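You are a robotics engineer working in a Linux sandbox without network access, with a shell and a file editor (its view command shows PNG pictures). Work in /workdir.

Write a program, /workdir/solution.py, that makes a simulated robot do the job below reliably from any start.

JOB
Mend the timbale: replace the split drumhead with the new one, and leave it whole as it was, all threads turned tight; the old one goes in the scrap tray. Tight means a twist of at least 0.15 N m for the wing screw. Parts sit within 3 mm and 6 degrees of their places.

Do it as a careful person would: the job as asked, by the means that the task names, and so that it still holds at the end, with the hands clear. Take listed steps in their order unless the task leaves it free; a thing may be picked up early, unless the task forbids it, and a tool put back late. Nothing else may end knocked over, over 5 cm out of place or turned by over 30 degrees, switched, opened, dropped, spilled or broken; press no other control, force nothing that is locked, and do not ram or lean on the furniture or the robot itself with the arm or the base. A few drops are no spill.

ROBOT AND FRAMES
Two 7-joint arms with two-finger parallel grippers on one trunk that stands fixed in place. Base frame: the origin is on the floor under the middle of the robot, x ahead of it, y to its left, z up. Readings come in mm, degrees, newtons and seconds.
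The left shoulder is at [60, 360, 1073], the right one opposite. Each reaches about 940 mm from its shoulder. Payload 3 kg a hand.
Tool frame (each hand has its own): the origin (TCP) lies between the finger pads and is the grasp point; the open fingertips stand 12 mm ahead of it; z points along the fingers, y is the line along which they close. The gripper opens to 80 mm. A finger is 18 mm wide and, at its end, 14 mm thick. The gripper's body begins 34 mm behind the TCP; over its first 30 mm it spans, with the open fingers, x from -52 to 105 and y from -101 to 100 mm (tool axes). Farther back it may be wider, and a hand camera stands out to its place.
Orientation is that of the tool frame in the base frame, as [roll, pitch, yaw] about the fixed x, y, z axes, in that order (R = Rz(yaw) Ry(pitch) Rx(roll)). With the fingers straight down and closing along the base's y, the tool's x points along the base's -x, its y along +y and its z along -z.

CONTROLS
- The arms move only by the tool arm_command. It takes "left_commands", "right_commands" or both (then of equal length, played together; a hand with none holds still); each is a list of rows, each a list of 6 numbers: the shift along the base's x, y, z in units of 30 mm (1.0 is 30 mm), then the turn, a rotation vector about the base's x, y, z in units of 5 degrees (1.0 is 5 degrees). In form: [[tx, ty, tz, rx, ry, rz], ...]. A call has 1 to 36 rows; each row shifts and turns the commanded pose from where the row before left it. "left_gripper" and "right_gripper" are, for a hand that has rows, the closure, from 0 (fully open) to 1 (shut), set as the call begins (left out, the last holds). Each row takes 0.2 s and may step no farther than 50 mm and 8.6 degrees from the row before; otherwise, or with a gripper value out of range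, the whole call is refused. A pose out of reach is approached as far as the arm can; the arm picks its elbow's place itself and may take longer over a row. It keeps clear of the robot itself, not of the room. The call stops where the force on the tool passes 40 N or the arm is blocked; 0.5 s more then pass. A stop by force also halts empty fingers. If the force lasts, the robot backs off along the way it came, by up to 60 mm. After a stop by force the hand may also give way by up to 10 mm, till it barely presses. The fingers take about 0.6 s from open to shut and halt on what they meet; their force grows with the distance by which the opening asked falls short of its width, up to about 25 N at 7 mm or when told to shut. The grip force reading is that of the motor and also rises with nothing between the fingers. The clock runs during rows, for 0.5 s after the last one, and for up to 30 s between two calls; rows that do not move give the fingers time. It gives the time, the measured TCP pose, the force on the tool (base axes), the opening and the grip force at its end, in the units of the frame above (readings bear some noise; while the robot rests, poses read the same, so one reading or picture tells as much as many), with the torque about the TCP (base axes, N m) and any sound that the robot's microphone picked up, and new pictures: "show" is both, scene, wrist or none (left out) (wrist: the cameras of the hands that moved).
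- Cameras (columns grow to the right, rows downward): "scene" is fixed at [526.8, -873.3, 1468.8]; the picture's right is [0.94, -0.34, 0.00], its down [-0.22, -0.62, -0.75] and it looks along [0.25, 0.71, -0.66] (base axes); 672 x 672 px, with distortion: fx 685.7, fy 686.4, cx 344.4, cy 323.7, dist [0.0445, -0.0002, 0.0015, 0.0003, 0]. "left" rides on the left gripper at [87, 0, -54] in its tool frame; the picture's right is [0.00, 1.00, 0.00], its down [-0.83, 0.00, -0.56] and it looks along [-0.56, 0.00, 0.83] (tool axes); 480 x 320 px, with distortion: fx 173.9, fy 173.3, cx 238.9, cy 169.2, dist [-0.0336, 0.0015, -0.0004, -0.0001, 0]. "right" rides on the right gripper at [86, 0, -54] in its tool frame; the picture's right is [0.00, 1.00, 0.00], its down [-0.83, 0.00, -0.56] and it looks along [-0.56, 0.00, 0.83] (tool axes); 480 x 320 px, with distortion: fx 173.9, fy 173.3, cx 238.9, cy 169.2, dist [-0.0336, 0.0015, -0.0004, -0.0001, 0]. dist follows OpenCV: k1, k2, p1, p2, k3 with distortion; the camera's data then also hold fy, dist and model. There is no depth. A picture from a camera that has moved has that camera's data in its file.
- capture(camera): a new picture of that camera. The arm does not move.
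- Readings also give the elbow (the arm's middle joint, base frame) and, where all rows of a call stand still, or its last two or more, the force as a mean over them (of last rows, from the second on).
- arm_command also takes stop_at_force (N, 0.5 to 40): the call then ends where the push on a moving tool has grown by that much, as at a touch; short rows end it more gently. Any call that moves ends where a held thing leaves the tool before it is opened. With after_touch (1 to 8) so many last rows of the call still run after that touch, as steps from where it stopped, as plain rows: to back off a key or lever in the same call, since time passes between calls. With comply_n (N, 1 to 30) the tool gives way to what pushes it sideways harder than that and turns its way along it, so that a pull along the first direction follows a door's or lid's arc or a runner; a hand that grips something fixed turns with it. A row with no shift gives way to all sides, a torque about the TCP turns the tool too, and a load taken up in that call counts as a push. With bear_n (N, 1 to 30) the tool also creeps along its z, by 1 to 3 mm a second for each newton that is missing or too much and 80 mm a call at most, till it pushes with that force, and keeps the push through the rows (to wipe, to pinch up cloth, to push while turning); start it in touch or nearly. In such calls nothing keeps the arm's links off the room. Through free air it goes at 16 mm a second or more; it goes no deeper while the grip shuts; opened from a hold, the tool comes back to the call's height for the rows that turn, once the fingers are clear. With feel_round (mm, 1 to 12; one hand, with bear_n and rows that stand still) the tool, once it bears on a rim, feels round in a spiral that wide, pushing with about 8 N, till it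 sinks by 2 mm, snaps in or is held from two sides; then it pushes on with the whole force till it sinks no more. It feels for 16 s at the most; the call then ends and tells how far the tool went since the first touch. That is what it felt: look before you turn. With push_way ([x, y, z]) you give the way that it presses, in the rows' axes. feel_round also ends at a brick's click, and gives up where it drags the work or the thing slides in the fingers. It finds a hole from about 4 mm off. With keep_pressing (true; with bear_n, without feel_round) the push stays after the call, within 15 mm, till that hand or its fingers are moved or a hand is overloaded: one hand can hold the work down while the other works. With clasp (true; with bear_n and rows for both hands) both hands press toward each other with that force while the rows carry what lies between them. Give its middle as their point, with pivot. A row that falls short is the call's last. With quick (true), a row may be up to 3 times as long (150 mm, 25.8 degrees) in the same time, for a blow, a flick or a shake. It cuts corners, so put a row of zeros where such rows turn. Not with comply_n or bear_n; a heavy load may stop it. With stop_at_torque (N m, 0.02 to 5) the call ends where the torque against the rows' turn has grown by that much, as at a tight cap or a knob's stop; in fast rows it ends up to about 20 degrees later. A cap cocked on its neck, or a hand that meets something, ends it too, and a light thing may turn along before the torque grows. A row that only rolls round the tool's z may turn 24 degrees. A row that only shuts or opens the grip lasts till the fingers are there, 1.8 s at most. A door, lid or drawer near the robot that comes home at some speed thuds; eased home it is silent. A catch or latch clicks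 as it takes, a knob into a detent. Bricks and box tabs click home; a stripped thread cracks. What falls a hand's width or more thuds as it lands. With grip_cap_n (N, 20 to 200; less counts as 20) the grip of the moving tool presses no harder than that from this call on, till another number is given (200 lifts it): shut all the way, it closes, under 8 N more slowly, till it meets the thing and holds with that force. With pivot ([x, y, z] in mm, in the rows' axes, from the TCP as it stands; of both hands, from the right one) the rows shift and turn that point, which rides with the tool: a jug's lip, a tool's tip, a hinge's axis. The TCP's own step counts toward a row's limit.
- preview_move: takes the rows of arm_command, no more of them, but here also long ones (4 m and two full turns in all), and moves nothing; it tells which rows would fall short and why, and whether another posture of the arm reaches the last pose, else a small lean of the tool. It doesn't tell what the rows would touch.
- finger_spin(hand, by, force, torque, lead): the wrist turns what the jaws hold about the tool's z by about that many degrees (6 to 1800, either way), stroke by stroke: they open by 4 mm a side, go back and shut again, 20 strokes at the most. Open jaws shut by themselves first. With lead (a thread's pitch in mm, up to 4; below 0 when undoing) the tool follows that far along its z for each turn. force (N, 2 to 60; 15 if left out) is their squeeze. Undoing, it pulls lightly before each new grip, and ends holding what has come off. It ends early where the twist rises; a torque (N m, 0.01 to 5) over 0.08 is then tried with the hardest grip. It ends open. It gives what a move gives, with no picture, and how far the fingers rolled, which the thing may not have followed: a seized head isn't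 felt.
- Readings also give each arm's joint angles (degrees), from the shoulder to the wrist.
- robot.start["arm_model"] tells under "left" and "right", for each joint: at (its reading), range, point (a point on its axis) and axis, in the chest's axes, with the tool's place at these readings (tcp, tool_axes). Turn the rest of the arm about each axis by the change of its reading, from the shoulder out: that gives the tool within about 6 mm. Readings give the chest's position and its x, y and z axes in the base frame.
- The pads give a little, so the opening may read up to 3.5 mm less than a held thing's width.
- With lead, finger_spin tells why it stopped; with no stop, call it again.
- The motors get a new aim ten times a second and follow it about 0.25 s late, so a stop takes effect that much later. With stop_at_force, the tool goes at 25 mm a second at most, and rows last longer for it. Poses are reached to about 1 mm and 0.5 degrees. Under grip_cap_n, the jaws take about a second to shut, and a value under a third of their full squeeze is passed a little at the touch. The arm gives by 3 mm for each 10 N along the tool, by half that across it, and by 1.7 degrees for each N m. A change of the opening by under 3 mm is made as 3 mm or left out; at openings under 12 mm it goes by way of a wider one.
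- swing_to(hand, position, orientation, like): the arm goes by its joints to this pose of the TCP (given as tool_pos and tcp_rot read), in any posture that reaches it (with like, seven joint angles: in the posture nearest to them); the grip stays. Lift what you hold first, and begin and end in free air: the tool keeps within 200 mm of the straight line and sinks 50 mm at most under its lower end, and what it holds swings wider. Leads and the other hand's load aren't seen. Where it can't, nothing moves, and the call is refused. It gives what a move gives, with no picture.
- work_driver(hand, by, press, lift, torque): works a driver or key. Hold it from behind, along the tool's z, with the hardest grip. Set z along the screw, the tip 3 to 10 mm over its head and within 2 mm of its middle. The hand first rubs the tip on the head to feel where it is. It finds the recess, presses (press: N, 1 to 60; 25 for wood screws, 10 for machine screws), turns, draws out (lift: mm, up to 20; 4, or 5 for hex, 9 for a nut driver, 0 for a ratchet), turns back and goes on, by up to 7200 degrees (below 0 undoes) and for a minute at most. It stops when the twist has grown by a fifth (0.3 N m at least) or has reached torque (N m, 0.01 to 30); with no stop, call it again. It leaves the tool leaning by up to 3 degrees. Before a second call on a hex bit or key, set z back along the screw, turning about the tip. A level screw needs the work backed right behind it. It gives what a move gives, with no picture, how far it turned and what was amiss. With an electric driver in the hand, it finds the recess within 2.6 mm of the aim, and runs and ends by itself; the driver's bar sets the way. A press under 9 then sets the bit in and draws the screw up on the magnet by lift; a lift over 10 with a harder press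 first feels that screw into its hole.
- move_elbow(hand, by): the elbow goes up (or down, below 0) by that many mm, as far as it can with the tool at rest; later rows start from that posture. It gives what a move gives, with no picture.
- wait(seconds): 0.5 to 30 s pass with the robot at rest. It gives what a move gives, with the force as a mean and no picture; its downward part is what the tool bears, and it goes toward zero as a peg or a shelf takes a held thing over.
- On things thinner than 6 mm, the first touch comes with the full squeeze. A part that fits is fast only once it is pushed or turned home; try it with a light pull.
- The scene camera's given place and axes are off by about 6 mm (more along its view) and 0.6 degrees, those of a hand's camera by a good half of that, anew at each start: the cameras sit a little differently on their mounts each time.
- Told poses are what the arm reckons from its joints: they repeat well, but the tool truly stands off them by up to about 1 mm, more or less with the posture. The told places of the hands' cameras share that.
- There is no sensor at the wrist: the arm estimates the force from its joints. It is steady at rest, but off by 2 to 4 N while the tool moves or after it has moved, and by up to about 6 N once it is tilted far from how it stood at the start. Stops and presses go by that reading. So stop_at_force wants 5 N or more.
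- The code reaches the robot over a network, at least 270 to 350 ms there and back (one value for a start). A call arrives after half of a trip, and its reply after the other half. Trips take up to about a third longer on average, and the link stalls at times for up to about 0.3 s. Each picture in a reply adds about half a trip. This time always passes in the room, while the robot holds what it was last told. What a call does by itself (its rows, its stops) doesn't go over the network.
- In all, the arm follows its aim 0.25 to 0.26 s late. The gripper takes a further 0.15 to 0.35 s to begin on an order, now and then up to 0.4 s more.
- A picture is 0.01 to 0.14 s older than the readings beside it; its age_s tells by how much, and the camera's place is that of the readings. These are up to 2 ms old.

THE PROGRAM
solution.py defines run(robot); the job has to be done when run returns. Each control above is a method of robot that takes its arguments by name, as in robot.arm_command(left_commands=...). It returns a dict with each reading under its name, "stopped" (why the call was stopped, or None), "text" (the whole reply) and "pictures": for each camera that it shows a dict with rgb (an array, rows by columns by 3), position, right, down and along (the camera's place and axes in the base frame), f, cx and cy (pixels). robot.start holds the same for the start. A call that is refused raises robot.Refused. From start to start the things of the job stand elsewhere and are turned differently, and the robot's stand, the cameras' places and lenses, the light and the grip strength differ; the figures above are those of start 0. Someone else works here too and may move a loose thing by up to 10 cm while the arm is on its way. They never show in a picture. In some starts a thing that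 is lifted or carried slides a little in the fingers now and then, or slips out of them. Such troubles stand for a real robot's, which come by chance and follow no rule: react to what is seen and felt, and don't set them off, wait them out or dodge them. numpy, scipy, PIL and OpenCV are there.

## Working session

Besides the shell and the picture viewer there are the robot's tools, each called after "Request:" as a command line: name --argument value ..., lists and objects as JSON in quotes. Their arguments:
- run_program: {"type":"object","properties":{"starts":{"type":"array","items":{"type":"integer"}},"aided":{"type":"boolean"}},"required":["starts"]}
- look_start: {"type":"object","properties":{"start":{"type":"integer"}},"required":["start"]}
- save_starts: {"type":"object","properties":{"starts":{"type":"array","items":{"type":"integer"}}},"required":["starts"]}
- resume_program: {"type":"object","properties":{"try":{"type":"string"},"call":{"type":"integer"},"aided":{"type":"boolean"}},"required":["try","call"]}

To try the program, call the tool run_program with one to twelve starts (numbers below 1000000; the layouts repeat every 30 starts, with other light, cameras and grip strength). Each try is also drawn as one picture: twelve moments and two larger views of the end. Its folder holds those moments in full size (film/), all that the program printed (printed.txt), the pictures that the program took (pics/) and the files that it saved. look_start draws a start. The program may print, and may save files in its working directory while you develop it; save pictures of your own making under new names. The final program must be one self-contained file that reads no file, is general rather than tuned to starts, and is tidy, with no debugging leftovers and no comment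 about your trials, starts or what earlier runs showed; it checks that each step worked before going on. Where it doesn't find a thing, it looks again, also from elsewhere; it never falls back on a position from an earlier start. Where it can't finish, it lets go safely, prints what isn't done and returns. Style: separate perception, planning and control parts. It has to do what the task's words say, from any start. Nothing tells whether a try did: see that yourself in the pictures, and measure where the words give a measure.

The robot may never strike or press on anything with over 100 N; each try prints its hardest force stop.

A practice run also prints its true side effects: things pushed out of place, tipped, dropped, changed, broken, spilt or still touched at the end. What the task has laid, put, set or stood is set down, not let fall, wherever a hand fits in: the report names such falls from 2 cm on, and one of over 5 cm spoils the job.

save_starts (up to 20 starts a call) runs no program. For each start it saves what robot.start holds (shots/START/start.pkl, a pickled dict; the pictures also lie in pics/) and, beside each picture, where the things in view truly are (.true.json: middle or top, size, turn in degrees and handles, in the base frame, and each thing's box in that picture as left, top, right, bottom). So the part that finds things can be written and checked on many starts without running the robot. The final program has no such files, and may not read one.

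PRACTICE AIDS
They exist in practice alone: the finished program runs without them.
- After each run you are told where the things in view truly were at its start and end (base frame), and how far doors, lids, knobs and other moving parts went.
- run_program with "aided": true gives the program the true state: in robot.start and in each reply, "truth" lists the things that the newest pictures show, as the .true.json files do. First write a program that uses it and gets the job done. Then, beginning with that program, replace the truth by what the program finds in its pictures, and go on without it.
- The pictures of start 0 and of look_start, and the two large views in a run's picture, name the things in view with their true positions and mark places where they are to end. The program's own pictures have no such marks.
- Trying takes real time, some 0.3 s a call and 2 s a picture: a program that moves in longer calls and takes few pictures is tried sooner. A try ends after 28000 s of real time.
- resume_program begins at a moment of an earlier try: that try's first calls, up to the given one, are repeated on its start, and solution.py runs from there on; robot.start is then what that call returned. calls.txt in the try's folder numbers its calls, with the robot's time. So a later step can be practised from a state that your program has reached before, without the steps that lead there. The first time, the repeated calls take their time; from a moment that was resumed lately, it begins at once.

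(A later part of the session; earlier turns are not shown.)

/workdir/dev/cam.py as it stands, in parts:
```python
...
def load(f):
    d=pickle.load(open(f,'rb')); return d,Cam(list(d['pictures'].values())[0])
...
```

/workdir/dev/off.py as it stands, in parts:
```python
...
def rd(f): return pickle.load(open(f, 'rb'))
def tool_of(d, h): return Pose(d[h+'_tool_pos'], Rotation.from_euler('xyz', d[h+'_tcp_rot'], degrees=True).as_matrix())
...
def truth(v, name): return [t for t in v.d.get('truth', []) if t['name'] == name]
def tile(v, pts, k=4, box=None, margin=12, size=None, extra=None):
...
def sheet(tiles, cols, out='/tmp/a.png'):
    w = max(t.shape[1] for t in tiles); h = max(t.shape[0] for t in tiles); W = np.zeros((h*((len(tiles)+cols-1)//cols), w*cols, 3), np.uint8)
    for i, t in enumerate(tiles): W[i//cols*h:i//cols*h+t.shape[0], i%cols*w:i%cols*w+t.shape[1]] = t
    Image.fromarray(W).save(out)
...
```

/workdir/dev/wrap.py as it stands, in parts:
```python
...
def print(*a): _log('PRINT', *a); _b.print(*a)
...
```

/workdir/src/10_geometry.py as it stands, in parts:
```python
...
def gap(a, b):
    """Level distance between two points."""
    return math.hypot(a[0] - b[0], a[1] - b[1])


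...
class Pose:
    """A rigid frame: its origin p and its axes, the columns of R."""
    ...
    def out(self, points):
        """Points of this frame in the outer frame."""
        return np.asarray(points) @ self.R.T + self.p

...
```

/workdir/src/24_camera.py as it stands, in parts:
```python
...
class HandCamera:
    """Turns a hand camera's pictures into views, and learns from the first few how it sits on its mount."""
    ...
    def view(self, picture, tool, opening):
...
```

```bash
cd /workdir && cat src/50_job.py; cat dev/wrap.py dev/build.sh dev/lg.sh dev/wings.py dev/off.py dev/mock.py
```

```text
# ========================================================================================= the job

class Thing:
    """A thing on the bench: how to find it from afar, how to measure it from close by, and its last known pose."""

    def __init__(self, name, find, locate, height, yaws=(0, -88, -175)):
        self.name, self.find, self.locate, self.height, self.yaws = name, find, locate, height, yaws
        self.pose = None


class Repair:
    def __init__(self, robot):
        self.robot, self.hands = robot, [Hand(robot, "left"), Hand(robot, "right")]
        self.board = None
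        self.hoop = Thing("the hoop", lambda views: find_hoop(views, BENCH_LEVEL), locate_hoop, 112)
        self.shell = Thing("the shell", lambda views: find_shell(views, self.board), locate_shell, 105)
        self.old_head = Thing("the split head", lambda views: find_head(views, BENCH_LEVEL, True), locate_head, 125, [0])
        self.new_head = Thing("the new head", lambda views: find_head(views, BENCH_LEVEL, False), locate_head, 125, [0])
        self.tray = Thing("the scrap tray", lambda views: find_tray(views, self.board), locate_tray, 190, [0])
        self.rack = Thing("the rack", lambda views: find_rack(views, self.board), locate_rack, 130, [0])

    def steps(self):
        return [("find the drum and the parts", self.find_things),
                ("undo the screws", self.undo_screws),
                ("take off the hoop", self.park_hoop),
                ("put the split head in the scrap tray", self.scrap_old_head),
                ("put the new head on the shell", self.seat_new_head),
                ("put the hoop back on", self.refit_hoop),
                ("start the screws in their threads", self.start_screws),
                ("turn the screws tight", self.tighten_screws)]

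    # ---- looking and trying again

    def hand_for(self, point):
        """The hand nearest to a point, after the other one has made room."""
        hand, other = sorted(self.hands, key=lambda hand: gap(shoulder(hand.side), point))
        other.go_home()
        return hand

    def search(self, *things):
        """Look round from one lookout after another until each of the things has been found."""
        for thing in things:
            thing.pose = None
        for lookout in LOOKOUTS:
            views = []
            for hand in self.hands:
                hand.go_home()
                views += hand.survey(lookout * [1, hand.side, 1], 0, [0])
            for thing in things:
                thing.pose = thing.pose or thing.find(views)
            if all(thing.pose for thing in things):
                return
        raise Trouble(" and ".join(thing.name for thing in things if not thing.pose) + " cannot be seen")

    def measure(self, thing, hand=None):
        """A thing's pose from close by; if it is not where it was last known, it is searched for first."""
        for _ in range(3):
            if thing.pose is None:
                self.search(thing)
            viewer = self.hand_for(shoulder(hand.side) if hand else thing.pose.p)
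            if viewer.pose.tilt > 45:
                viewer.go_home()
            thing.pose = thing.locate(viewer.survey(thing.pose.p, thing.height, thing.yaws), thing.pose)
            if thing.pose:
                return thing.pose
        raise Trouble(f"{thing.name} cannot be made out")

    def insist(self, action, *arguments, tries=3):
        """Do something; after trouble, back out and try again."""
        for remaining in reversed(range(tries)):
            try:
                return action(*arguments)
            except (Trouble, self.robot.Refused):
                for hand in self.hands:
                    hand.back_out()
                if not remaining:
                    raise

    def reach_wing(self, index, direction):
        """Look at a screw's wing from close by and put the nearer hand round it."""
        for _ in range(2):
            place = self.hoop.pose.out(SCREW_PLACES[index] + (WING_OVER_HOOP + 2) * UP)
            hand = self.hand_for(place)
            wing = locate_wing(hand.survey(place, 40), place)
            if wing:
                return WingTurner(hand, wing, self.hoop.pose, direction)
            self.measure(self.hoop)
        raise Trouble("a wing screw cannot be made out")

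    # ---- the steps

    def find_things(self):
        self.search(self.hoop)
        self.board = self.measure(self.hoop).p[2] + HOOP_DEPTH - SHELL_HEIGHT
        self.search(self.new_head, self.tray, self.rack)

    def undo_screws(self):
        for index in CROSSWISE:
            self.insist(self.undo_screw, index)

    def undo_screw(self, index):
        turner = self.reach_wing(index, UNDO)
        turner.start()
        for half_turns in (THREAD_HALF_TURNS, 2, 4, 8):
            turner.spin(half_turns)
            if turner.is_free():
                return turner.leave()
        raise Trouble("a screw does not come out of its thread")

    def park_hoop(self):
        hand = self.hand_for(self.rack.pose.p)
        place = parking_place(self.measure(self.rack, hand))
        hoop = self.measure(self.hoop, hand)
        self.shell.pose = Pose.level(at_height(hoop.p, self.board + SHELL_HEIGHT), hoop.yaw)
        self.old_head.pose = self.shell.pose - HEAD_DEPTH * UP
        move_hoop(hand, hoop, place)
        self.hoop.pose = place
        if gap(self.measure(self.hoop, hand).p, place.p) > 20:
            raise Trouble("the hoop is not on the rack")

    def scrap_old_head(self):
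        hand = self.hand_for(self.tray.pose.p)
        tray = self.measure(self.tray, hand)
        pick_head(hand, self.measure(self.old_head, hand), -hand.side * 88, self.board)
        lay_head_in_tray(hand, tray)
        self.old_head.pose = Pose(tray.p - TRAY_DEPTH * UP)
        if not lies_in(self.measure(self.old_head, hand), tray):
            raise Trouble("the split head does not lie in the tray")

    def seat_new_head(self):
        hand = self.hand_for(self.rack.pose.p)
        shell = self.measure(self.shell, hand)
        pick_head(hand, self.measure(self.new_head, hand), self.rack.pose.yaw - hand.side * 85, self.board)
        seat_head(hand, shell, self.rack.pose.yaw - hand.side * 110)
        self.new_head.pose = shell - HEAD_DEPTH * UP
        if not sits_on(self.measure(self.new_head, hand), self.measure(self.shell, hand), HEAD_DEPTH):
            raise Trouble("the new head does not sit level on the shell")

    def refit_hoop(self):
        hand = self.hand_for(self.rack.pose.p)
        place = self.measure(self.shell, hand) - HOOP_DEPTH * UP
        move_hoop(hand, self.measure(self.hoop, hand), place)
        self.hoop.pose = place
        if not sits_on(self.measure(self.hoop, hand), self.shell.pose, HOOP_DEPTH):
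            raise Trouble("the hoop does not sit level on the head")

    def start_screws(self):
        for index in CROSSWISE:
            self.insist(self.start_screw, index)

    def start_screw(self, index):
        turner = self.reach_wing(index, DRIVE)
        turner.start()
        turner.spin(THREAD_HALF_TURNS - 5)
        free = turner.is_free()
        turner.leave()
        if free:
            raise Trouble("a screw does not take its thread")

    def tighten_screws(self):
        """Go round crosswise, a turn at a time, until every screw is found tight already."""
        for _ in range(10):
            angles = [self.insist(self.tighten_screw, index) for index in CROSSWISE]
            if all(angle is not None and angle < 35 for angle in angles):
                return
        raise Trouble("not all of the screws get tight")

    def tighten_screw(self, index):
        turner = self.reach_wing(index, DRIVE)
        angle = turner.tighten(limit=450)
        turner.leave()
        return angle


def run(robot):
    repair = Repair(robot)
    steps = repair.steps()
    for number, (_, step) in enumerate(steps):
        try:
            repair.insist(step)
        except (Trouble, robot.Refused) as trouble:
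            print(f"Stopped because {trouble}. Not done: " + "; ".join(name for name, _ in steps[number:]) + ".")
            break
    else:
        print("The timbale is mended.")
    for hand in repair.hands:
        with contextlib.suppress(Trouble, robot.Refused):
            hand.go_home()


# ---------------- dev wrapper
import pickle as _pk, builtins as _b, time as _t, traceback as _tb, inspect as _ins, zlib as _z
_LOG = open('log.txt', 'w'); _S = dict(truth=[], t=0, n=0, calls=0, last=None)
np.set_printoptions(precision=1, suppress=True, linewidth=250)
def _log(*a): _b.print(f"{_S['calls']:4d} {_S['t']:7.1f}", *a, file=_LOG, flush=True)
def print(*a): _log('PRINT', *a); _b.print(*a)
def _where(): return '>'.join(f.function for f in _ins.stack(0)[::-1] if f.function not in ('insist', '<listcomp>', '<module>', 'run', '_run', '_where', 'call', '_play', '_go', 'wrapped', '<lambda>') and f.filename == _ins.stack(0)[0].filename)
class _Robot:
    def __init__(s, r): s._r = r; s.start = r.start; s.Refused = r.Refused
    def __getattr__(s, k):
        def call(**a):
            try: rep = getattr(s._r, k)(**a)
            except s._r.Refused as e: _log('REFUSED', k, e); raise
            _S['calls'] += 1; _S['t'] = rep.get('time', _S['t'])
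            if rep.get('pictures') and 'truth' in rep: _S['truth'] = [t for t in rep['truth'] if 'centre' in t and 'foot_top_z' in t]
            h = a.get('hand') or a.get('camera') or ('left' if 'left_commands' in a else 'right' if 'right_commands' in a else _S['last']); _S['last'] = h
            if k == 'capture':
                _S['n'] += 1; d = {x: v for x, v in rep.items() if x not in ('text',)}; d['where'] = _where()
                d['pictures'] = {c: dict(p, rgb=cv2.imencode('.png', np.asarray(p['rgb']))[1]) for c, p in rep['pictures'].items()}
                _pk.dump(d, open(f"v{_S['n']:03d}.pkl", 'wb')); _log('.', 'pic', _S['n'], h, d['where'])
            elif h in ('left', 'right'):
                snd = [l for l in rep.get('text', '').split('\n') if 'sound' in l.lower() or 'heard' in l.lower() or 'microphone' in l.lower()]
                _log('!' if rep.get('stopped') or snd else '.', _where(), h[0], rep[h + '_tool_pos'], rep[h + '_tcp_rot'], 'o', rep[h + '_opening'], 'F', rep[h + '_wrist_force'], 'Tz', rep[h + '_torque'][2], 'q', np.round(rep[h + '_joint angles']).astype(int), (rep.get('stopped') or '')[:90], *snd)
            return rep
        return call
_NAMES = dict(hoop=['drum hoop'], head=['split drumhead', 'new drumhead'], wing=['wing screw'], shell=['timbale shell'], tray=['scrap tray'], rack=[])
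def _truth(kind, pose):
    T = [t for t in _S['truth'] if t['name'] in _NAMES[kind]]
    if not T or pose is None: return ''
    t = min(T, key=lambda t: gap(t['centre'], pose.p)); c = np.array(t['centre'], float)
    c[2] = dict(hoop=c[2] - 10.7, head=c[2] - 5.35, wing=t['foot_top_z'][1], shell=t['foot_top_z'][1], tray=t['foot_top_z'][1])[kind]
    per = 180 if kind == 'wing' else 90
    return f"err {pose.p - c} dyaw {0 if kind == 'head' else wrap(pose.yaw - t['yaw'], per):.1f} | true {c} tilt {t['tilt']}"
def _patch(name):
    f = globals()[name]
    def wrapped(*a, **k):
        _S['depth'] = _S.get('depth', 0) + 1; t0 = _t.process_time()
        try: r = f(*a, **k)
        finally: _S['depth'] -= 1
        if not _S['depth']: _log('SEE', name, None if r is None else f'{r.p} yaw {r.yaw:.1f} tilt {r.tilt:.1f}', _truth(name.split('_')[1], r), f'cpu {_t.process_time() - t0:.1f}')
        return r
    globals()[name] = wrapped
for _n in [n for n in list(globals()) if n.split('_')[0] in ('locate', 'find') and n.split('_')[-1] in _NAMES]: _patch(_n)
def _method(cls, name):
    f = getattr(cls, name)
    def wrapped(self, *a, **k):
        r = f(self, *a, **k); _log('RES', name, r); return r
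    setattr(cls, name, wrapped)
_method(Hand, 'let_go'); _method(WingTurner, 'tighten')
def _trouble(self, *a): Exception.__init__(self, *a); _log('TROUBLE', *a, _where())
Trouble.__init__ = _trouble
_run = run
def run(robot):
    r = _Robot(robot)
    _pk.dump({k: v for k, v in robot.start.items() if k != 'pictures'} | {'pictures': {c: dict(p, rgb=cv2.imencode('.png', np.asarray(p['rgb']))[1]) for c, p in robot.start['pictures'].items()}}, open('v000.pkl', 'wb'))
    try: _run(r)
    except Exception: _log(_tb.format_exc()); _b.print('CRASH', _tb.format_exc()[-400:])
    if 'truth' in robot.start:
        for h in ('left', 'right'):
            r.capture(camera=h)
            for t in _S['truth']: _log('END', h, t['name'], t['centre'], t['foot_top_z'], 'yaw', t['yaw'], 'tilt', t['tilt'])
#!/bin/bash
cd /workdir; cat src/*.py "$@" > solution.py; python3 -m pyflakes solution.py 2>/dev/null; python3 -c "import ast;ast.parse(open('solution.py').read())"; awk 'length>120{print FILENAME": "FNR" too long"}' src/*.py; wc -l solution.py
#!/bin/bash
# usage: lg.sh run from to [pattern]
awk -v a=$2 -v b=$3 '$1>=a && $1<=b' /workdir/runs/$1/log.txt | grep -E "${4:-SEE|RES|TROUBLE|REFUSED| ! |PRINT}" | grep -v ' pic ' | sed -E 's/ cpu [0-9.]+//; s/ +/ /g; s/\[ /[/g; s/\. /.0 /g; s/([0-9]\.[0-9]{2})[0-9]+/\1/g; s/[a-z_]+>([a-z_]+>[a-z_]+>[a-z_]+ )/\1/; s/[a-z_]+>([a-z_]+>[a-z_]+>[a-z_]+ )/\1/; s/[a-z_]+>([a-z_]+>[a-z_]+>[a-z_]+ )/\1/; s/, /,/g' | cut -c1-${W:-170}
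import pickle,glob,sys,numpy as np
for run in sys.argv[3:]:
    print('==',run); last=None
    T={int(l.split()[4]):int(l.split()[0]) for l in open(f'/workdir/runs/{run}/log.txt') if ' . pic ' in l}
    for f in sorted(glob.glob(f'/workdir/runs/{run}/v*.pkl')):
        d=pickle.load(open(f,'rb')); d['time']=T.get(int(f[-7:-4]),0)
        if not float(sys.argv[1])<=d['time']<=float(sys.argv[2]): continue
        W=[t for t in d.get('truth',[]) if t['name']=='wing screw']; H=[t for t in d.get('truth',[]) if t['name']=='drum hoop']
        if len(W)<4 or not H: continue
        c=np.array(H[0]['centre']); W.sort(key=lambda t:(np.degrees(np.arctan2(t['centre'][1]-c[1],t['centre'][0]-c[0])))%360)
        s=f"H{[int(x) for x in c]} y{H[0]['yaw']:.0f} t{H[0]['tilt']} "+' '.join(f"[{t['centre'][0]-c[0]:.0f},{t['centre'][1]-c[1]:.0f} top{t['foot_top_z'][1]:.0f} y{t['yaw']:.0f} t{t['tilt']}]" for t in W)
        key=[(t['tilt'],t['foot_top_z'][1]) for t in W]
        if key!=last: print(f[-8:-4],d['time'],d.get('where','').split('>')[0],s)
        last=key
import pickle, glob, sys, os, time
import numpy as np
from PIL import Image
src = ''.join(open(f).read() for f in sorted(glob.glob('/workdir/src/*.py')))
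exec(compile(src, 'src', 'exec'), globals())
def rd(f): return pickle.load(open(f, 'rb'))
def tool_of(d, h): return Pose(d[h+'_tool_pos'], Rotation.from_euler('xyz', d[h+'_tcp_rot'], degrees=True).as_matrix())
def mkview(f, cams=None, h=None):
    d = rd(f); h = h or list(d['pictures'])[0]
    v = (cams[h] if cams else HandCamera()).view(d['pictures'][h], tool_of(d, h), d[h+'_opening']); v.rgb = d['pictures'][h]['rgb']; v.d = d; v.h = h
    return v
def cams_for(run):
    s = int(run.split('start')[-1]); C = {h: HandCamera() for h in ('left', 'right')}
    for h in C: mkview(f'/workdir/shots/{s%30}/start.pkl', C, h) if s < 30 else None
    for f in sorted(glob.glob(f'{run}/*.pkl'))[:24]:
        d = rd(f)
        if 'pictures' in d and list(d['pictures'])[0] in C: mkview(f, C)
    return C
def truth(v, name): return [t for t in v.d.get('truth', []) if t['name'] == name]
def tile(v, pts, k=4, box=None, margin=12, size=None, extra=None):
    uv = v.project(pts) if len(pts) and np.shape(pts)[-1] == 3 else np.array(pts)
    if box is None:
        lo = np.maximum(0, uv.min(0) - margin).astype(int); hi = np.minimum([480, 320], uv.max(0) + margin).astype(int)
        if size: c = (lo + hi)//2; lo = np.clip(c - size//2, 0, [480 - size, 320 - size]); hi = lo + size
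    else: lo, hi = np.array(box[:2]), np.array(box[2:])
    im = cv2.resize(v.rgb[lo[1]:hi[1], lo[0]:hi[0]], None, fx=k, fy=k, interpolation=cv2.INTER_CUBIC)
    for P, col in ((uv, (0, 255, 0)), (extra, (255, 0, 255))):
        if P is None: continue
        if np.shape(P)[-1] == 3: P = v.project(P)
        for u in (P - lo + .5)*k:
            if np.all(np.abs(u) < 5000): cv2.circle(im, (int(u[0]), int(u[1])), 1, col, -1)
    return im
def sheet(tiles, cols, out='/tmp/a.png'):
    w = max(t.shape[1] for t in tiles); h = max(t.shape[0] for t in tiles); W = np.zeros((h*((len(tiles)+cols-1)//cols), w*cols, 3), np.uint8)
    for i, t in enumerate(tiles): W[i//cols*h:i//cols*h+t.shape[0], i%cols*w:i%cols*w+t.shape[1]] = t
    Image.fromarray(W).save(out)
np.set_printoptions(precision=2, suppress=True, linewidth=200)
exec(open('/workdir/dev/off.py').read())
import sys, inspect
class Ref(Exception): pass
class Mock:
    Refused = Ref
    def __init__(s):
        s.st = rd('/workdir/shots/3/start.pkl'); s.start = s.st; s.P = {h: tool_of(s.st, h) for h in ('left', 'right')}; s.o = dict(left=80., right=80.); s.n = 0; s.t = 0; s.tz = 0; s.fz = 0
    def rep(s, stopped=None):
        d = dict(s.st); d['stopped'] = stopped; s.n += 1
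        for h, P in s.P.items():
            d[h+'_tool_pos'] = list(P.p); d[h+'_tcp_rot'] = list(Rotation.from_matrix(P.R).as_euler('xyz', degrees=True)); d[h+'_opening'] = s.o[h]
            sd = 1 if h == 'left' else -1
            d[h+'_joint angles'] = [0]*6 + [wrap(sd*(P.yaw + 180 - azimuth(sd, P.p)), 360, -45) if P.tilt < 45 else -40]
            d[h+'_torque'] = [0, 0, s.tz]; d[h+'_wrist_force'] = [0, 0, s.fz]
        return d
    def arm_command(s, **k):
        W = [f.function for f in inspect.stack(0)]
        for h in s.P:
            if h+'_commands' not in k: continue
            rows = np.array(k[h+'_commands']); assert 1 <= len(rows) <= 36
            if h+'_gripper' in k:
                g = k[h+'_gripper']; assert 0 <= g <= 1
                s.o[h] = 80*(1-g) if g < 1 else 2.0 if 'move_hoop' in W else 6.2
                s.tz = 0; s.fz = 0
            for r in rows:
                P = s.P[h]; v = r[3:]*5; pure = np.linalg.norm(np.cross(v, P.R[:, 2])) < 0.3
                assert np.linalg.norm(r[:3]*30) <= 50 and np.linalg.norm(v) <= (24 if pure else 8.6), (r, W)
                s.P[h] = Pose(P.p + r[:3]*30, turn(v) @ P.R); s.t += 0.2
            s.t += 0.85
            if 'start_screw' in W and 'is_free' in W and 'advance' in W: s.fz = -8
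            if 'stop_at_torque' in k: s.tz = 0.3; return s.rep('torque')
        return s.rep()
    def swing_to(s, hand, position, orientation, like): s.P[hand] = Pose(position, Rotation.from_euler('xyz', orientation, degrees=True).as_matrix()); s.t += 3; return s.rep()
    def capture(s, camera): return s.rep()
    def wait(s, seconds): return s.rep()
y0 = -30
Hand._view = lambda self, reply: None
find_hoop = lambda *a: Pose([710, y0, 832]); find_head = lambda v, l, split: Pose([710, y0, 830] if split else [825, y0+320, 779])
find_tray = lambda *a: Pose([820, y0-325, 771]); find_rack = lambda *a: Pose([645, y0+285, 779])
for n in ('hoop', 'head', 'shell', 'tray', 'rack'): globals()['locate_'+n] = lambda v, g, *a: g
locate_wing = lambda v, g, *a: Pose.level(g, 37)
exec(open(sys.argv[1]).read()) if len(sys.argv) > 1 else None
m = Mock(); run(m); print(m.n, m.t)
```

```bash
cd /workdir && ls runs | tail -20; ls runs/019_start3 | head -20; ls runs/019_start3/film; W=230 dev/lg.sh 019_start9 270 300 . | head -40
```

```text
010_start9
011_start0
012_start0
013_start0
014_start0
015_start0
016_start0
016_start3
017_start0
017_start3
017_start9
018_start0
018_start3
018_start9
019_start0
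019_start1
019_start21
019_start3
019_start5
019_start9
calls.txt
film
film.png
log.txt
pics
printed.txt
solution.py
v000.pkl
v001.pkl
v002.pkl
v003.pkl
v004.pkl
v005.pkl
v006.pkl
v007.pkl
v008.pkl
v009.pkl
v010.pkl
v011.pkl
v012.pkl
00_0s.png
01_55s.png
02_112s.png
03_187s.png
04_298s.png
05_466s.png
06_644s.png
07_837s.png
08_1032s.png
09_1274s.png
10_1572s.png
11_1892s.png
 270 673.5 .0 scrap_old_head>lay_head_in_tray>jaws r [773.7,-302.4,841.2] [120.0,-0.2,134.6] o 79.9 F [-1.5,-0.7,0.3] Tz 0.01 q [-27 47 32 101 94 24 -52] 
 271 675.5 .0 scrap_old_head>lay_head_in_tray>move r [773.8,-302.6,813.6] [126.4,-0.1,135.1] o 79.9 F [-1.6,1.1,1.2] Tz -0.29 q [-22 49 29 99 86 20 -44] 
 272 677.2 .0 scrap_old_head>lay_head_in_tray>move r [761.3,-316.0,826.2] [125.7,0.1,135.0] o 79.9 F [-0.9,0.7,1.6] Tz -0.1 q [-25 46 30 102 88 21 -46] 
 273 679.4 .0 swing>rise>move r [760.8,-316.7,1019.7] [125.8,0.1,134.8] o 79.9 F [-1.6,0.8,0.6] Tz -0.2 q [-24 22 27 110 72 28 -17] 
 274 682.1 .0 measure>go_home>swing r [449.9,-420.3,1050.6] [180.0,0.1,-179.8] o 79.9 F [0.4,0.6,0.6] Tz 0.06 q [-9 -26 0 148 0 58 -9] 
 275 685.4 .0 measure>survey>move r [819.6,-256.9,877.6] [179.8,-0.2,179.6] o 79.9 F [0.9,-0.1,-0.9] Tz -0.02 q [4 53 5 65 -5 62 10] 
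 276 685.4 SEE locate_head [825.0 -248.4 754.5] yaw 0.0 tilt 0.4 err [-1.0 0.6 1.8] dyaw 0.0 | true [826.0 -249.0 752.6] tilt 0
 277 687.8 .0 swing>rise>move r [819.8,-256.2,1019.2] [-179.7,0.2,179.6] o 79.9 F [-0.9,0.2,1.3] Tz -0.04 q [5 46 5 57 -4 77 10] 
 278 691.4 .0 hand_for>go_home>swing r [450.3,-420.1,1049.9] [179.9,-0.1,179.9] o 79.9 F [1.1,1.7,2.0] Tz 0.02 q [-9 -25 0 148 0 58 -9] 
 279 695.0 .0 measure>survey>move l [709.6,70.8,943.8] [179.7,-0.3,-179.7] o 79.7 F [-0.1,-1.6,-0.9] Tz -0.17 q [13 37 14 85 -10 60 30] 
 281 698.8 .0 measure>survey>move l [709.7,71.2,944.1] [-179.9,-0.2,91.9] o 79.7 F [-0.8,-1.4,-0.7] Tz -0.27 q [2 39 28 85 -20 61 -53] 
 283 702.4 .0 measure>survey>move l [709.6,71.3,944.1] [-179.9,0.3,5.0] o 79.7 F [0.3,-0.5,-1.3] Tz -0.24 q [-8 45 43 84 -32 65 -134] 
 284 702.4 SEE locate_shell [709.2 75.0 838.8] yaw 0.4 tilt 0.0 err [-0.8 0.0 -0.2] dyaw -0.6 | true [710.0 75.0 839.] tilt 0
 285 708.4 .0 measure>survey>move l [823.3,389.6,902.1] [-180.0,0.2,-179.7] o 79.7 F [-0.4,-0.8,-1.0] Tz -0.13 q [-7 51 7 67 -6 63 1] 
 286 708.4 SEE locate_head [823.7 390.8 779.6] yaw 0.0 tilt 1.2 err [-1.3 0.8 0.9] dyaw 0.0 | true [825.0 390.0 778.6] tilt 0
 287 710.6 .0 swing>rise>move l [823.8,390.3,1020.6] [-179.9,-0.2,-180.0] o 79.7 F [-0.6,-0.7,-1.2] Tz -0.24 q [-6 46 7 57 -5 77 0] 
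 287 710.6 REFUSED swing_to it found no way there; nothing moved
 288 713.7 .0 measure>survey>move l [709.5,75.2,943.8] [179.9,-0.2,-179.9] o 79.7 F [0.1,1.6,-0.9] Tz -0.23 q [13 36 14 86 -9 59 29] 
 290 717.4 .0 measure>survey>move l [710.1,75.2,944.7] [179.9,-0.1,92.1] o 79.7 F [-0.6,-1.3,-1.1] Tz -0.21 q [2 39 28 85 -20 60 -54] 
 292 721.0 .0 measure>survey>move l [708.8,75.0,943.0] [-179.8,0.3,4.8] o 79.7 F [0.5,0.4,-0.3] Tz -0.07 q [-8 44 43 84 -32 64 -135] 
 293 721.0 SEE locate_shell [709.1 75.1 838.8] yaw 0.3 tilt 0.0 err [-0.9 0.1 -0.2] dyaw -0.7 | true [710.0 75.0 839.] tilt 0
 294 727.0 .0 measure>survey>move l [822.5,392.4,905.8] [179.9,-0.1,-179.7] o 79.7 F [-0.3,-1.2,-0.1] Tz -0.25 q [-8 50 8 66 -7 64 1] 
 295 727.0 SEE locate_head [823.4 390.7 779.5] yaw 0.0 tilt 1.1 err [-1.6 0.7 0.9] dyaw 0.0 | true [825.0 390.0 778.6] tilt 0
 296 729.2 .0 swing>rise>move l [823.3,391.1,1020.3] [179.9,0.0,180.0] o 79.7 F [0.0,-0.2,-1.7] Tz -0.21 q [-7 46 8 58 -6 77 0] 
 296 729.2 REFUSED swing_to it found no way there; nothing moved
 297 732.2 .0 measure>survey>move l [708.4,76.1,943.3] [179.7,0.0,-179.9] o 79.7 F [-1.5,0.8,-1.3] Tz -0.12 q [12 36 15 86 -10 59 30] 
 299 735.9 .0 measure>survey>move l [710.3,74.7,944.0] [-179.8,0.1,91.8] o 79.7 F [-0.9,0.0,-1.1] Tz -0.26 q [1 40 29 85 -20 61 -54] 
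```

View /workdir/start0/pics/000_scene.png

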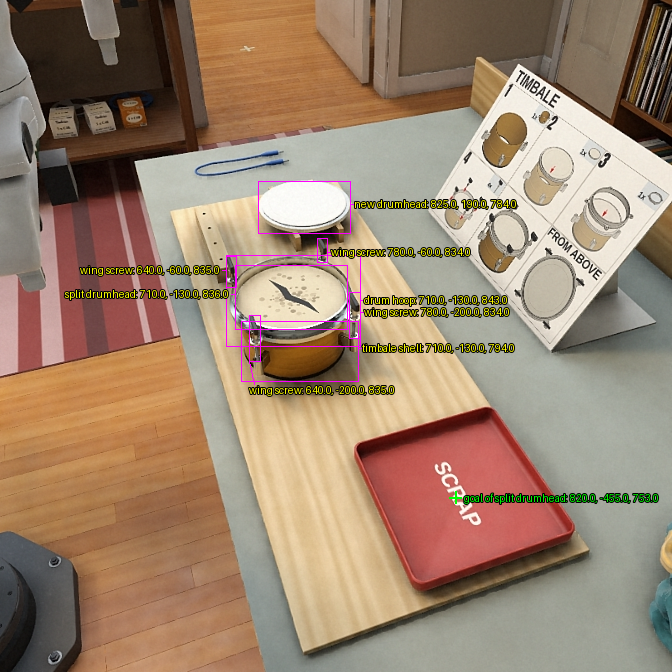

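```bash
cd /workdir && python3 dev/wings.py 215 380 019_start3 019_start21 019_start1 019_start0 019_start5 | cut -c1-200 | head -70; python3 - <<'E'
import pickle
d=pickle.load(open('/workdir/runs/019_start3/v060.pkl','rb'))
print([t for t in d['truth'] if t['name']=='wing screw'][:1])
E
```

```text
== 019_start3
v025 215 park_hoop H[710, -29, 843] y-89 t0 [69,70 top877 y-160 t0] [-71,68 top877 y-164 t0] [-69,-71 top877 y156 t0] [71,-70 top877 y151 t0]
v026 228 park_hoop H[650, 255, 790] y-91 t0 [71,69 top824 y-161 t0] [-68,70 top819 y-165 t0] [-70,-70 top819 y156 t0] [70,-70 top824 y151 t0]
v054 351 refit_hoop H[711, -21, 843] y-90 t0 [69,70 top877 y-160 t0] [-71,69 top877 y-164 t0] [-70,-71 top877 y156 t0] [71,-70 top877 y151 t43]
== 019_start21
v024 221 park_hoop H[651, 255, 790] y-90 t0 [70,72 top825 y-162 t4] [-70,69 top819 y-166 t0] [-70,-71 top819 y157 t0] [70,-71 top824 y151 t0]
v058 369 refit_hoop H[711, -26, 843] y-89 t0 [70,70 top874 y-171 t42] [-70,70 top877 y-166 t0] [-69,-70 top877 y158 t0] [70,-69 top881 y151 t7]
== 019_start1
v024 215 park_hoop H[649, 202, 790] y-90 t0 [70,70 top825 y122 t41] [-71,69 top819 y163 t0] [-70,-71 top819 y153 t0] [70,-70 top824 y149 t0]
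v038 286 seat_new_head H[649, 202, 790] y-90 t0 [70,70 top825 y115 t42] [-71,69 top819 y163 t0] [-70,-71 top819 y153 t0] [70,-70 top824 y149 t0]
v048 317 refit_hoop H[710, -81, 843] y-89 t0 [69,70 top878 y116 t42] [-71,70 top877 y172 t0] [-70,-73 top881 y152 t11] [70,-69 top877 y151 t0]
== 019_start0
v024 215 park_hoop H[650, 155, 790] y-90 t0 [68,71 top825 y157 t5] [-70,68 top819 y160 t0] [-69,-71 top819 y152 t0] [69,-69 top825 y-35 t5]
v052 338 refit_hoop H[710, -126, 843] y-90 t0 [70,70 top881 y153 t14] [-70,70 top877 y160 t0] [-69,-70 top877 y152 t0] [71,-69 top877 y-35 t0]
v058 378 start_screws H[715, -111, 843] y-81 t0 [56,81 top878 y24 t44] [-79,59 top877 y168 t0] [-59,-80 top877 y160 t0] [80,-59 top877 y-26 t0]
== 019_start5
v024 221 park_hoop H[653, 304, 790] y-89 t0 [68,72 top825 y-158 t6] [-70,68 top819 y-161 t0] [-69,-72 top819 y162 t0] [70,-68 top826 y158 t7]
v034 261 scrap_old_head H[653, 304, 790] y-89 t0 [68,72 top825 y-158 t6] [-70,68 top819 y-161 t0] [-69,-72 top819 y162 t0] [70,-68 top826 y158 t8]
v052 344 refit_hoop H[710, 24, 843] y-90 t0 [70,70 top877 y-158 t0] [-71,69 top881 y-163 t12] [-70,-68 top881 y162 t5] [69,-70 top877 y158 t0]
[{'name': 'wing screw', 'centre': [783.0, -91.0, 840.0], 'size': [30.0, 12.0, 75.0], 'yaw': 155.0, 'tilt': 44, 'foot_top_z': [802.0, 877.0]}]
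```

```bash
cd /workdir && cat > dev/off2.py <<'E'
exec(open('/workdir/dev/off.py').read())
import re
def load(run):
    """all views of a run, rebuilt in order (readings from log)"""
    D=f'/workdir/runs/{run}'; C={h:HandCamera() for h in ('left','right')}; out={}
    def dec(p): return dict(p, rgb=cv2.imdecode(p['rgb'],1) if p['rgb'].ndim<3 else p['rgb'])
    d=rd(D+'/v000.pkl'); last={}
    for h in C:
        last[h]=(tool_of(d,h),d[h+'_opening']); C[h].view(dec(d['pictures'][h]),*last[h])
    for l in open(D+'/log.txt'):
        m=re.match(r'\s*(\d+)\s+([\d.]+) [.!] \S+ ([lr]) (\[.*?\]) (\[.*?\]) o (\S+)',l)
        if m:
            h={'l':'left','r':'right'}[m[3]]; last[h]=(Pose(eval(m[4]),Rotation.from_euler('xyz',eval(m[5]),degrees=True).as_matrix()),float(m[6]))
        m=re.match(r'\s*(\d+)\s+([\d.]+) \. pic (\d+) (\w+) (\S+)',l)
        if m:
            d=rd(D+f'/v{int(m[3]):03d}.pkl'); h=m[4]; p=dec(d['pictures'][h]); v=C[h].view(p,*last[h]); v.rgb=p['rgb']; v.d=d; v.h=h; v.call=int(m[1]); v.where=m[5]; out[int(m[3])]=v
    return out
def surveys(V,word='reach_wing'):
    K=[k for k in V if word in V[k].where and 'measure' not in V[k].where]; return [[V[k] for k in K[i:i+3]] for i in range(0,len(K)-2,3)]
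def true_screw(v,p): return min(truth(v,'wing screw'),key=lambda t:gap(t['centre'],p))
E
cat > /tmp/a.py <<'E'
exec(open('/workdir/dev/off2.py').read())
S=[]
for run in ['019_start3','019_start21','019_start1','019_start0','019_start5']:
    V=load(run)
    for vs in surveys(V):
        t=true_screw(vs[0],vs[0].tool.p)
        if t['tilt']>2: S.append((run,vs,t)); print(run,vs[0].call,t)
import pickle; pickle.dump(S,open('/tmp/lean.pkl','wb')) if 0 else None
T=[]
pick=[s for i,s in enumerate(S) if i==0 or s[2]!=S[i-1][2]][:7]
for run,vs,t in pick:
    for v in vs: T.append(tile(v,np.array([t['centre']])+[0,0,10],k=2,size=130))
sheet(T,6)
E
python3 /tmp/a.py
```

```text
019_start3 478 {'name': 'wing screw', 'centre': [781.0, -91.0, 840.0], 'size': [30.0, 12.0, 75.0], 'yaw': 155.0, 'tilt': 44, 'foot_top_z': [802.0, 877.0]}
019_start3 490 {'name': 'wing screw', 'centre': [781.0, -91.0, 840.0], 'size': [30.0, 12.0, 75.0], 'yaw': 155.0, 'tilt': 44, 'foot_top_z': [802.0, 877.0]}
019_start3 503 {'name': 'wing screw', 'centre': [781.0, -91.0, 840.0], 'size': [30.0, 12.0, 75.0], 'yaw': 155.0, 'tilt': 44, 'foot_top_z': [802.0, 877.0]}
019_start3 515 {'name': 'wing screw', 'centre': [781.0, -91.0, 840.0], 'size': [30.0, 12.0, 75.0], 'yaw': 155.0, 'tilt': 44, 'foot_top_z': [802.0, 877.0]}
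019_start3 528 {'name': 'wing screw', 'centre': [781.0, -91.0, 840.0], 'size': [30.0, 12.0, 75.0], 'yaw': 155.0, 'tilt': 44, 'foot_top_z': [802.0, 877.0]}
019_start3 540 {'name': 'wing screw', 'centre': [781.0, -91.0, 840.0], 'size': [30.0, 12.0, 75.0], 'yaw': 155.0, 'tilt': 44, 'foot_top_z': [802.0, 877.0]}
019_start21 375 {'name': 'wing screw', 'centre': [781.0, 44.0, 840.0], 'size': [30.0, 12.0, 75.0], 'yaw': -171.0, 'tilt': 42, 'foot_top_z': [806.0, 874.0]}
019_start21 391 {'name': 'wing screw', 'centre': [781.0, 44.0, 840.0], 'size': [30.0, 12.0, 75.0], 'yaw': -171.0, 'tilt': 42, 'foot_top_z': [806.0, 874.0]}
019_start21 407 {'name': 'wing screw', 'centre': [781.0, 44.0, 840.0], 'size': [30.0, 12.0, 75.0], 'yaw': -171.0, 'tilt': 42, 'foot_top_z': [806.0, 874.0]}
019_start21 423 {'name': 'wing screw', 'centre': [781.0, 44.0, 840.0], 'size': [30.0, 12.0, 75.0], 'yaw': -171.0, 'tilt': 42, 'foot_top_z': [806.0, 874.0]}
019_start21 439 {'name': 'wing screw', 'centre': [781.0, 44.0, 840.0], 'size': [30.0, 12.0, 75.0], 'yaw': -171.0, 'tilt': 42, 'foot_top_z': [806.0, 874.0]}
019_start21 455 {'name': 'wing screw', 'centre': [781.0, 44.0, 840.0], 'size': [30.0, 12.0, 75.0], 'yaw': -171.0, 'tilt': 42, 'foot_top_z': [806.0, 874.0]}
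019_start21 471 {'name': 'wing screw', 'centre': [781.0, 44.0, 840.0], 'size': [30.0, 12.0, 75.0], 'yaw': -171.0, 'tilt': 42, 'foot_top_z': [806.0, 874.0]}
019_start21 487 {'name': 'wing screw', 'centre': [781.0, 44.0, 840.0], 'size': [30.0, 12.0, 75.0], 'yaw': -171.0, 'tilt': 42, 'foot_top_z': [806.0, 874.0]}
019_start21 503 {'name': 'wing screw', 'centre': [781.0, 44.0, 840.0], 'size': [30.0, 12.0, 75.0], 'yaw': -171.0, 'tilt': 42, 'foot_top_z': [806.0, 874.0]}
019_start21 519 {'name': 'wing screw', 'centre': [781.0, 44.0, 840.0], 'size': [30.0, 12.0, 75.0], 'yaw': -171.0, 'tilt': 42, 'foot_top_z': [806.0, 874.0]}
019_start21 535 {'name': 'wing screw', 'centre': [781.0, 44.0, 840.0], 'size': [30.0, 12.0, 75.0], 'yaw': -171.0, 'tilt': 42, 'foot_top_z': [806.0, 874.0]}
019_start21 551 {'name': 'wing screw', 'centre': [781.0, 44.0, 840.0], 'size': [30.0, 12.0, 75.0], 'yaw': -171.0, 'tilt': 42, 'foot_top_z': [806.0, 874.0]}
019_start21 567 {'name': 'wing screw', 'centre': [781.0, 44.0, 840.0], 'size': [30.0, 12.0, 75.0], 'yaw': -171.0, 'tilt': 42, 'foot_top_z': [806.0, 874.0]}
019_start21 583 {'name': 'wing screw', 'centre': [781.0, 44.0, 840.0], 'size': [30.0, 12.0, 75.0], 'yaw': -171.0, 'tilt': 42, 'foot_top_z': [806.0, 874.0]}
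019_start21 599 {'name': 'wing screw', 'centre': [781.0, 44.0, 840.0], 'size': [30.0, 12.0, 75.0], 'yaw': -171.0, 'tilt': 42, 'foot_top_z': [806.0, 874.0]}
019_start21 615 {'name': 'wing screw', 'centre': [781.0, 44.0, 840.0], 'size': [30.0, 12.0, 75.0], 'yaw': -171.0, 'tilt': 42, 'foot_top_z': [806.0, 874.0]}
019_start21 631 {'name': 'wing screw', 'centre': [781.0, 44.0, 840.0], 'size': [30.0, 12.0, 75.0], 'yaw': -171.0, 'tilt': 42, 'foot_top_z': [806.0, 874.0]}
019_start21 647 {'name': 'wing screw', 'centre': [781.0, 44.0, 840.0], 'size': [30.0, 12.0, 75.0], 'yaw': -171.0, 'tilt': 42, 'foot_top_z': [806.0, 874.0]}
019_start1 325 {'name': 'wing screw', 'centre': [779.0, -11.0, 839.0], 'size': [30.0, 12.0, 75.0], 'yaw': 116.0, 'tilt': 42, 'foot_top_z': [801.0, 878.0]}
019_start1 337 {'name': 'wing screw', 'centre': [779.0, -11.0, 839.0], 'size': [30.0, 12.0, 75.0], 'yaw': 116.0, 'tilt': 42, 'foot_top_z': [801.0, 878.0]}
019_start1 350 {'name': 'wing screw', 'centre': [779.0, -11.0, 839.0], 'size': [30.0, 12.0, 75.0], 'yaw': 116.0, 'tilt': 42, 'foot_top_z': [801.0, 878.0]}
019_start1 362 {'name': 'wing screw', 'centre': [779.0, -11.0, 839.0], 'size': [30.0, 12.0, 75.0], 'yaw': 116.0, 'tilt': 42, 'foot_top_z': [801.0, 878.0]}
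019_start1 375 {'name': 'wing screw', 'centre': [779.0, -11.0, 839.0], 'size': [30.0, 12.0, 75.0], 'yaw': 116.0, 'tilt': 42, 'foot_top_z': [801.0, 878.0]}
019_start1 387 {'name': 'wing screw', 'centre': [779.0, -11.0, 839.0], 'size': [30.0, 12.0, 75.0], 'yaw': 116.0, 'tilt': 42, 'foot_top_z': [801.0, 878.0]}
019_start1 400 {'name': 'wing screw', 'centre': [779.0, -11.0, 839.0], 'size': [30.0, 12.0, 75.0], 'yaw': 116.0, 'tilt': 42, 'foot_top_z': [801.0, 878.0]}
019_start1 412 {'name': 'wing screw', 'centre': [779.0, -11.0, 839.0], 'size': [30.0, 12.0, 75.0], 'yaw': 116.0, 'tilt': 42, 'foot_top_z': [801.0, 878.0]}
019_start1 425 {'name': 'wing screw', 'centre': [779.0, -11.0, 839.0], 'size': [30.0, 12.0, 75.0], 'yaw': 116.0, 'tilt': 42, 'foot_top_z': [801.0, 878.0]}
019_start1 437 {'name': 'wing screw', 'centre': [779.0, -11.0, 839.0], 'size': [30.0, 12.0, 75.0], 'yaw': 116.0, 'tilt': 42, 'foot_top_z': [801.0, 878.0]}
019_start1 450 {'name': 'wing screw', 'centre': [779.0, -11.0, 839.0], 'size': [30.0, 12.0, 75.0], 'yaw': 116.0, 'tilt': 42, 'foot_top_z': [801.0, 878.0]}
019_start1 462 {'name': 'wing screw', 'centre': [779.0, -11.0, 839.0], 'size': [30.0, 12.0, 75.0], 'yaw': 116.0, 'tilt': 42, 'foot_top_z': [801.0, 878.0]}
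019_start1 475 {'name': 'wing screw', 'centre': [779.0, -11.0, 839.0], 'size': [30.0, 12.0, 75.0], 'yaw': 116.0, 'tilt': 42, 'foot_top_z': [801.0, 878.0]}
019_start1 487 {'name': 'wing screw', 'centre': [779.0, -11.0, 839.0], 'size': [30.0, 12.0, 75.0], 'yaw': 116.0, 'tilt': 42, 'foot_top_z': [801.0, 878.0]}
019_start1 500 {'name': 'wing screw', 'centre': [779.0, -11.0, 839.0], 'size': [30.0, 12.0, 75.0], 'yaw': 116.0, 'tilt': 42, 'foot_top_z': [801.0, 878.0]}
019_start1 512 {'name': 'wing screw', 'centre': [779.0, -11.0, 839.0], 'size': [30.0, 12.0, 75.0], 'yaw': 116.0, 'tilt': 42, 'foot_top_z': [801.0, 878.0]}
019_start1 525 {'name': 'wing screw', 'centre': [779.0, -11.0, 839.0], 'size': [30.0, 12.0, 75.0], 'yaw': 116.0, 'tilt': 42, 'foot_top_z': [801.0, 878.0]}
019_start1 537 {'name': 'wing screw', 'centre': [779.0, -11.0, 839.0], 'size': [30.0, 12.0, 75.0], 'yaw': 116.0, 'tilt': 42, 'foot_top_z': [801.0, 878.0]}
019_start0 346 {'name': 'wing screw', 'centre': [780.0, -56.0, 841.0], 'size': [30.0, 12.0, 75.0], 'yaw': 153.0, 'tilt': 14, 'foot_top_z': [801.0, 881.0]}
019_start0 378 {'name': 'wing screw', 'centre': [771.0, -30.0, 840.0], 'size': [30.0, 12.0, 75.0], 'yaw': 24.0, 'tilt': 44, 'foot_top_z': [802.0, 878.0]}
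019_start0 390 {'name': 'wing screw', 'centre': [771.0, -30.0, 840.0], 'size': [30.0, 12.0, 75.0], 'yaw': 24.0, 'tilt': 44, 'foot_top_z': [802.0, 878.0]}
019_start0 403 {'name': 'wing screw', 'centre': [771.0, -30.0, 840.0], 'size': [30.0, 12.0, 75.0], 'yaw': 24.0, 'tilt': 44, 'foot_top_z': [802.0, 878.0]}
019_start0 415 {'name': 'wing screw', 'centre': [771.0, -30.0, 840.0], 'size': [30.0, 12.0, 75.0], 'yaw': 24.0, 'tilt': 44, 'foot_top_z': [802.0, 878.0]}
019_start0 425 {'name': 'wing screw', 'centre': [772.0, -30.0, 840.0], 'size': [30.0, 12.0, 75.0], 'yaw': 23.0, 'tilt': 44, 'foot_top_z': [802.0, 878.0]}
019_start0 435 {'name': 'wing screw', 'centre': [773.0, -30.0, 840.0], 'size': [30.0, 12.0, 75.0], 'yaw': 23.0, 'tilt': 44, 'foot_top_z': [802.0, 878.0]}
019_start0 445 {'name': 'wing screw', 'centre': [773.0, -30.0, 840.0], 'size': [30.0, 12.0, 75.0], 'yaw': 23.0, 'tilt': 44, 'foot_top_z': [802.0, 878.0]}
019_start0 455 {'name': 'wing screw', 'centre': [773.0, -30.0, 840.0], 'size': [30.0, 12.0, 75.0], 'yaw': 23.0, 'tilt': 44, 'foot_top_z': [802.0, 878.0]}
019_start0 465 {'name': 'wing screw', 'centre': [773.0, -30.0, 840.0], 'size': [30.0, 12.0, 75.0], 'yaw': 23.0, 'tilt': 44, 'foot_top_z': [802.0, 878.0]}
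019_start0 475 {'name': 'wing screw', 'centre': [774.0, -30.0, 840.0], 'size': [30.0, 12.0, 75.0], 'yaw': 23.0, 'tilt': 44, 'foot_top_z': [802.0, 878.0]}
019_start5 385 {'name': 'wing screw', 'centre': [640.0, -43.0, 842.0], 'size': [30.0, 12.0, 75.0], 'yaw': 162.0, 'tilt': 7, 'foot_top_z': [803.0, 881.0]}
019_start5 420 {'name': 'wing screw', 'centre': [644.0, 100.0, 840.0], 'size': [30.0, 12.0, 75.0], 'yaw': -173.0, 'tilt': 42, 'foot_top_z': [804.0, 876.0]}
019_start5 432 {'name': 'wing screw', 'centre': [644.0, 100.0, 840.0], 'size': [30.0, 12.0, 75.0], 'yaw': -173.0, 'tilt': 42, 'foot_top_z': [804.0, 876.0]}
019_start5 445 {'name': 'wing screw', 'centre': [644.0, 100.0, 840.0], 'size': [30.0, 12.0, 75.0], 'yaw': -173.0, 'tilt': 42, 'foot_top_z': [804.0, 876.0]}
019_start5 457 {'name': 'wing screw', 'centre': [644.0, 100.0, 840.0], 'size': [30.0, 12.0, 75.0], 'yaw': -173.0, 'tilt': 42, 'foot_top_z': [804.0, 876.0]}
019_start5 470 {'name': 'wing screw', 'centre': [644.0, 100.0, 840.0], 'size': [30.0, 12.0, 75.0], 'yaw': -173.0, 'tilt': 42, 'foot_top_z': [804.0, 876.0]}
019_start5 482 {'name': 'wing screw', 'centre': [644.0, 100.0, 840.0], 'size': [30.0, 12.0, 75.0], 'yaw': -173.0, 'tilt': 42, 'foot_top_z': [804.0, 876.0]}
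019_start5 575 {'name': 'wing screw', 'centre': [718.0, 225.0, 840.0], 'size': [30.0, 12.0, 75.0], 'yaw': 119.0, 'tilt': 42, 'foot_top_z': [802.0, 878.0]}
019_start5 588 {'name': 'wing screw', 'centre': [718.0, 225.0, 840.0], 'size': [30.0, 12.0, 75.0], 'yaw': 119.0, 'tilt': 42, 'foot_top_z': [802.0, 878.0]}
019_start5 600 {'name': 'wing screw', 'centre': [718.0, 225.0, 840.0], 'size': [30.0, 12.0, 75.0], 'yaw': 119.0, 'tilt': 42, 'foot_top_z': [802.0, 878.0]}
019_start5 613 {'name': 'wing screw', 'centre': [718.0, 225.0, 840.0], 'size': [30.0, 12.0, 75.0], 'yaw': 119.0, 'tilt': 42, 'foot_top_z': [802.0, 878.0]}
019_start5 625 {'name': 'wing screw', 'centre': [718.0, 225.0, 840.0], 'size': [30.0, 12.0, 75.0], 'yaw': 119.0, 'tilt': 42, 'foot_top_z': [802.0, 878.0]}
019_start5 638 {'name': 'wing screw', 'centre': [718.0, 225.0, 840.0], 'size': [30.0, 12.0, 75.0], 'yaw': 119.0, 'tilt': 42, 'foot_top_z': [802.0, 878.0]}
019_start5 650 {'name': 'wing screw', 'centre': [718.0, 225.0, 840.0], 'size': [30.0, 12.0, 75.0], 'yaw': 119.0, 'tilt': 42, 'foot_top_z': [802.0, 878.0]}
```

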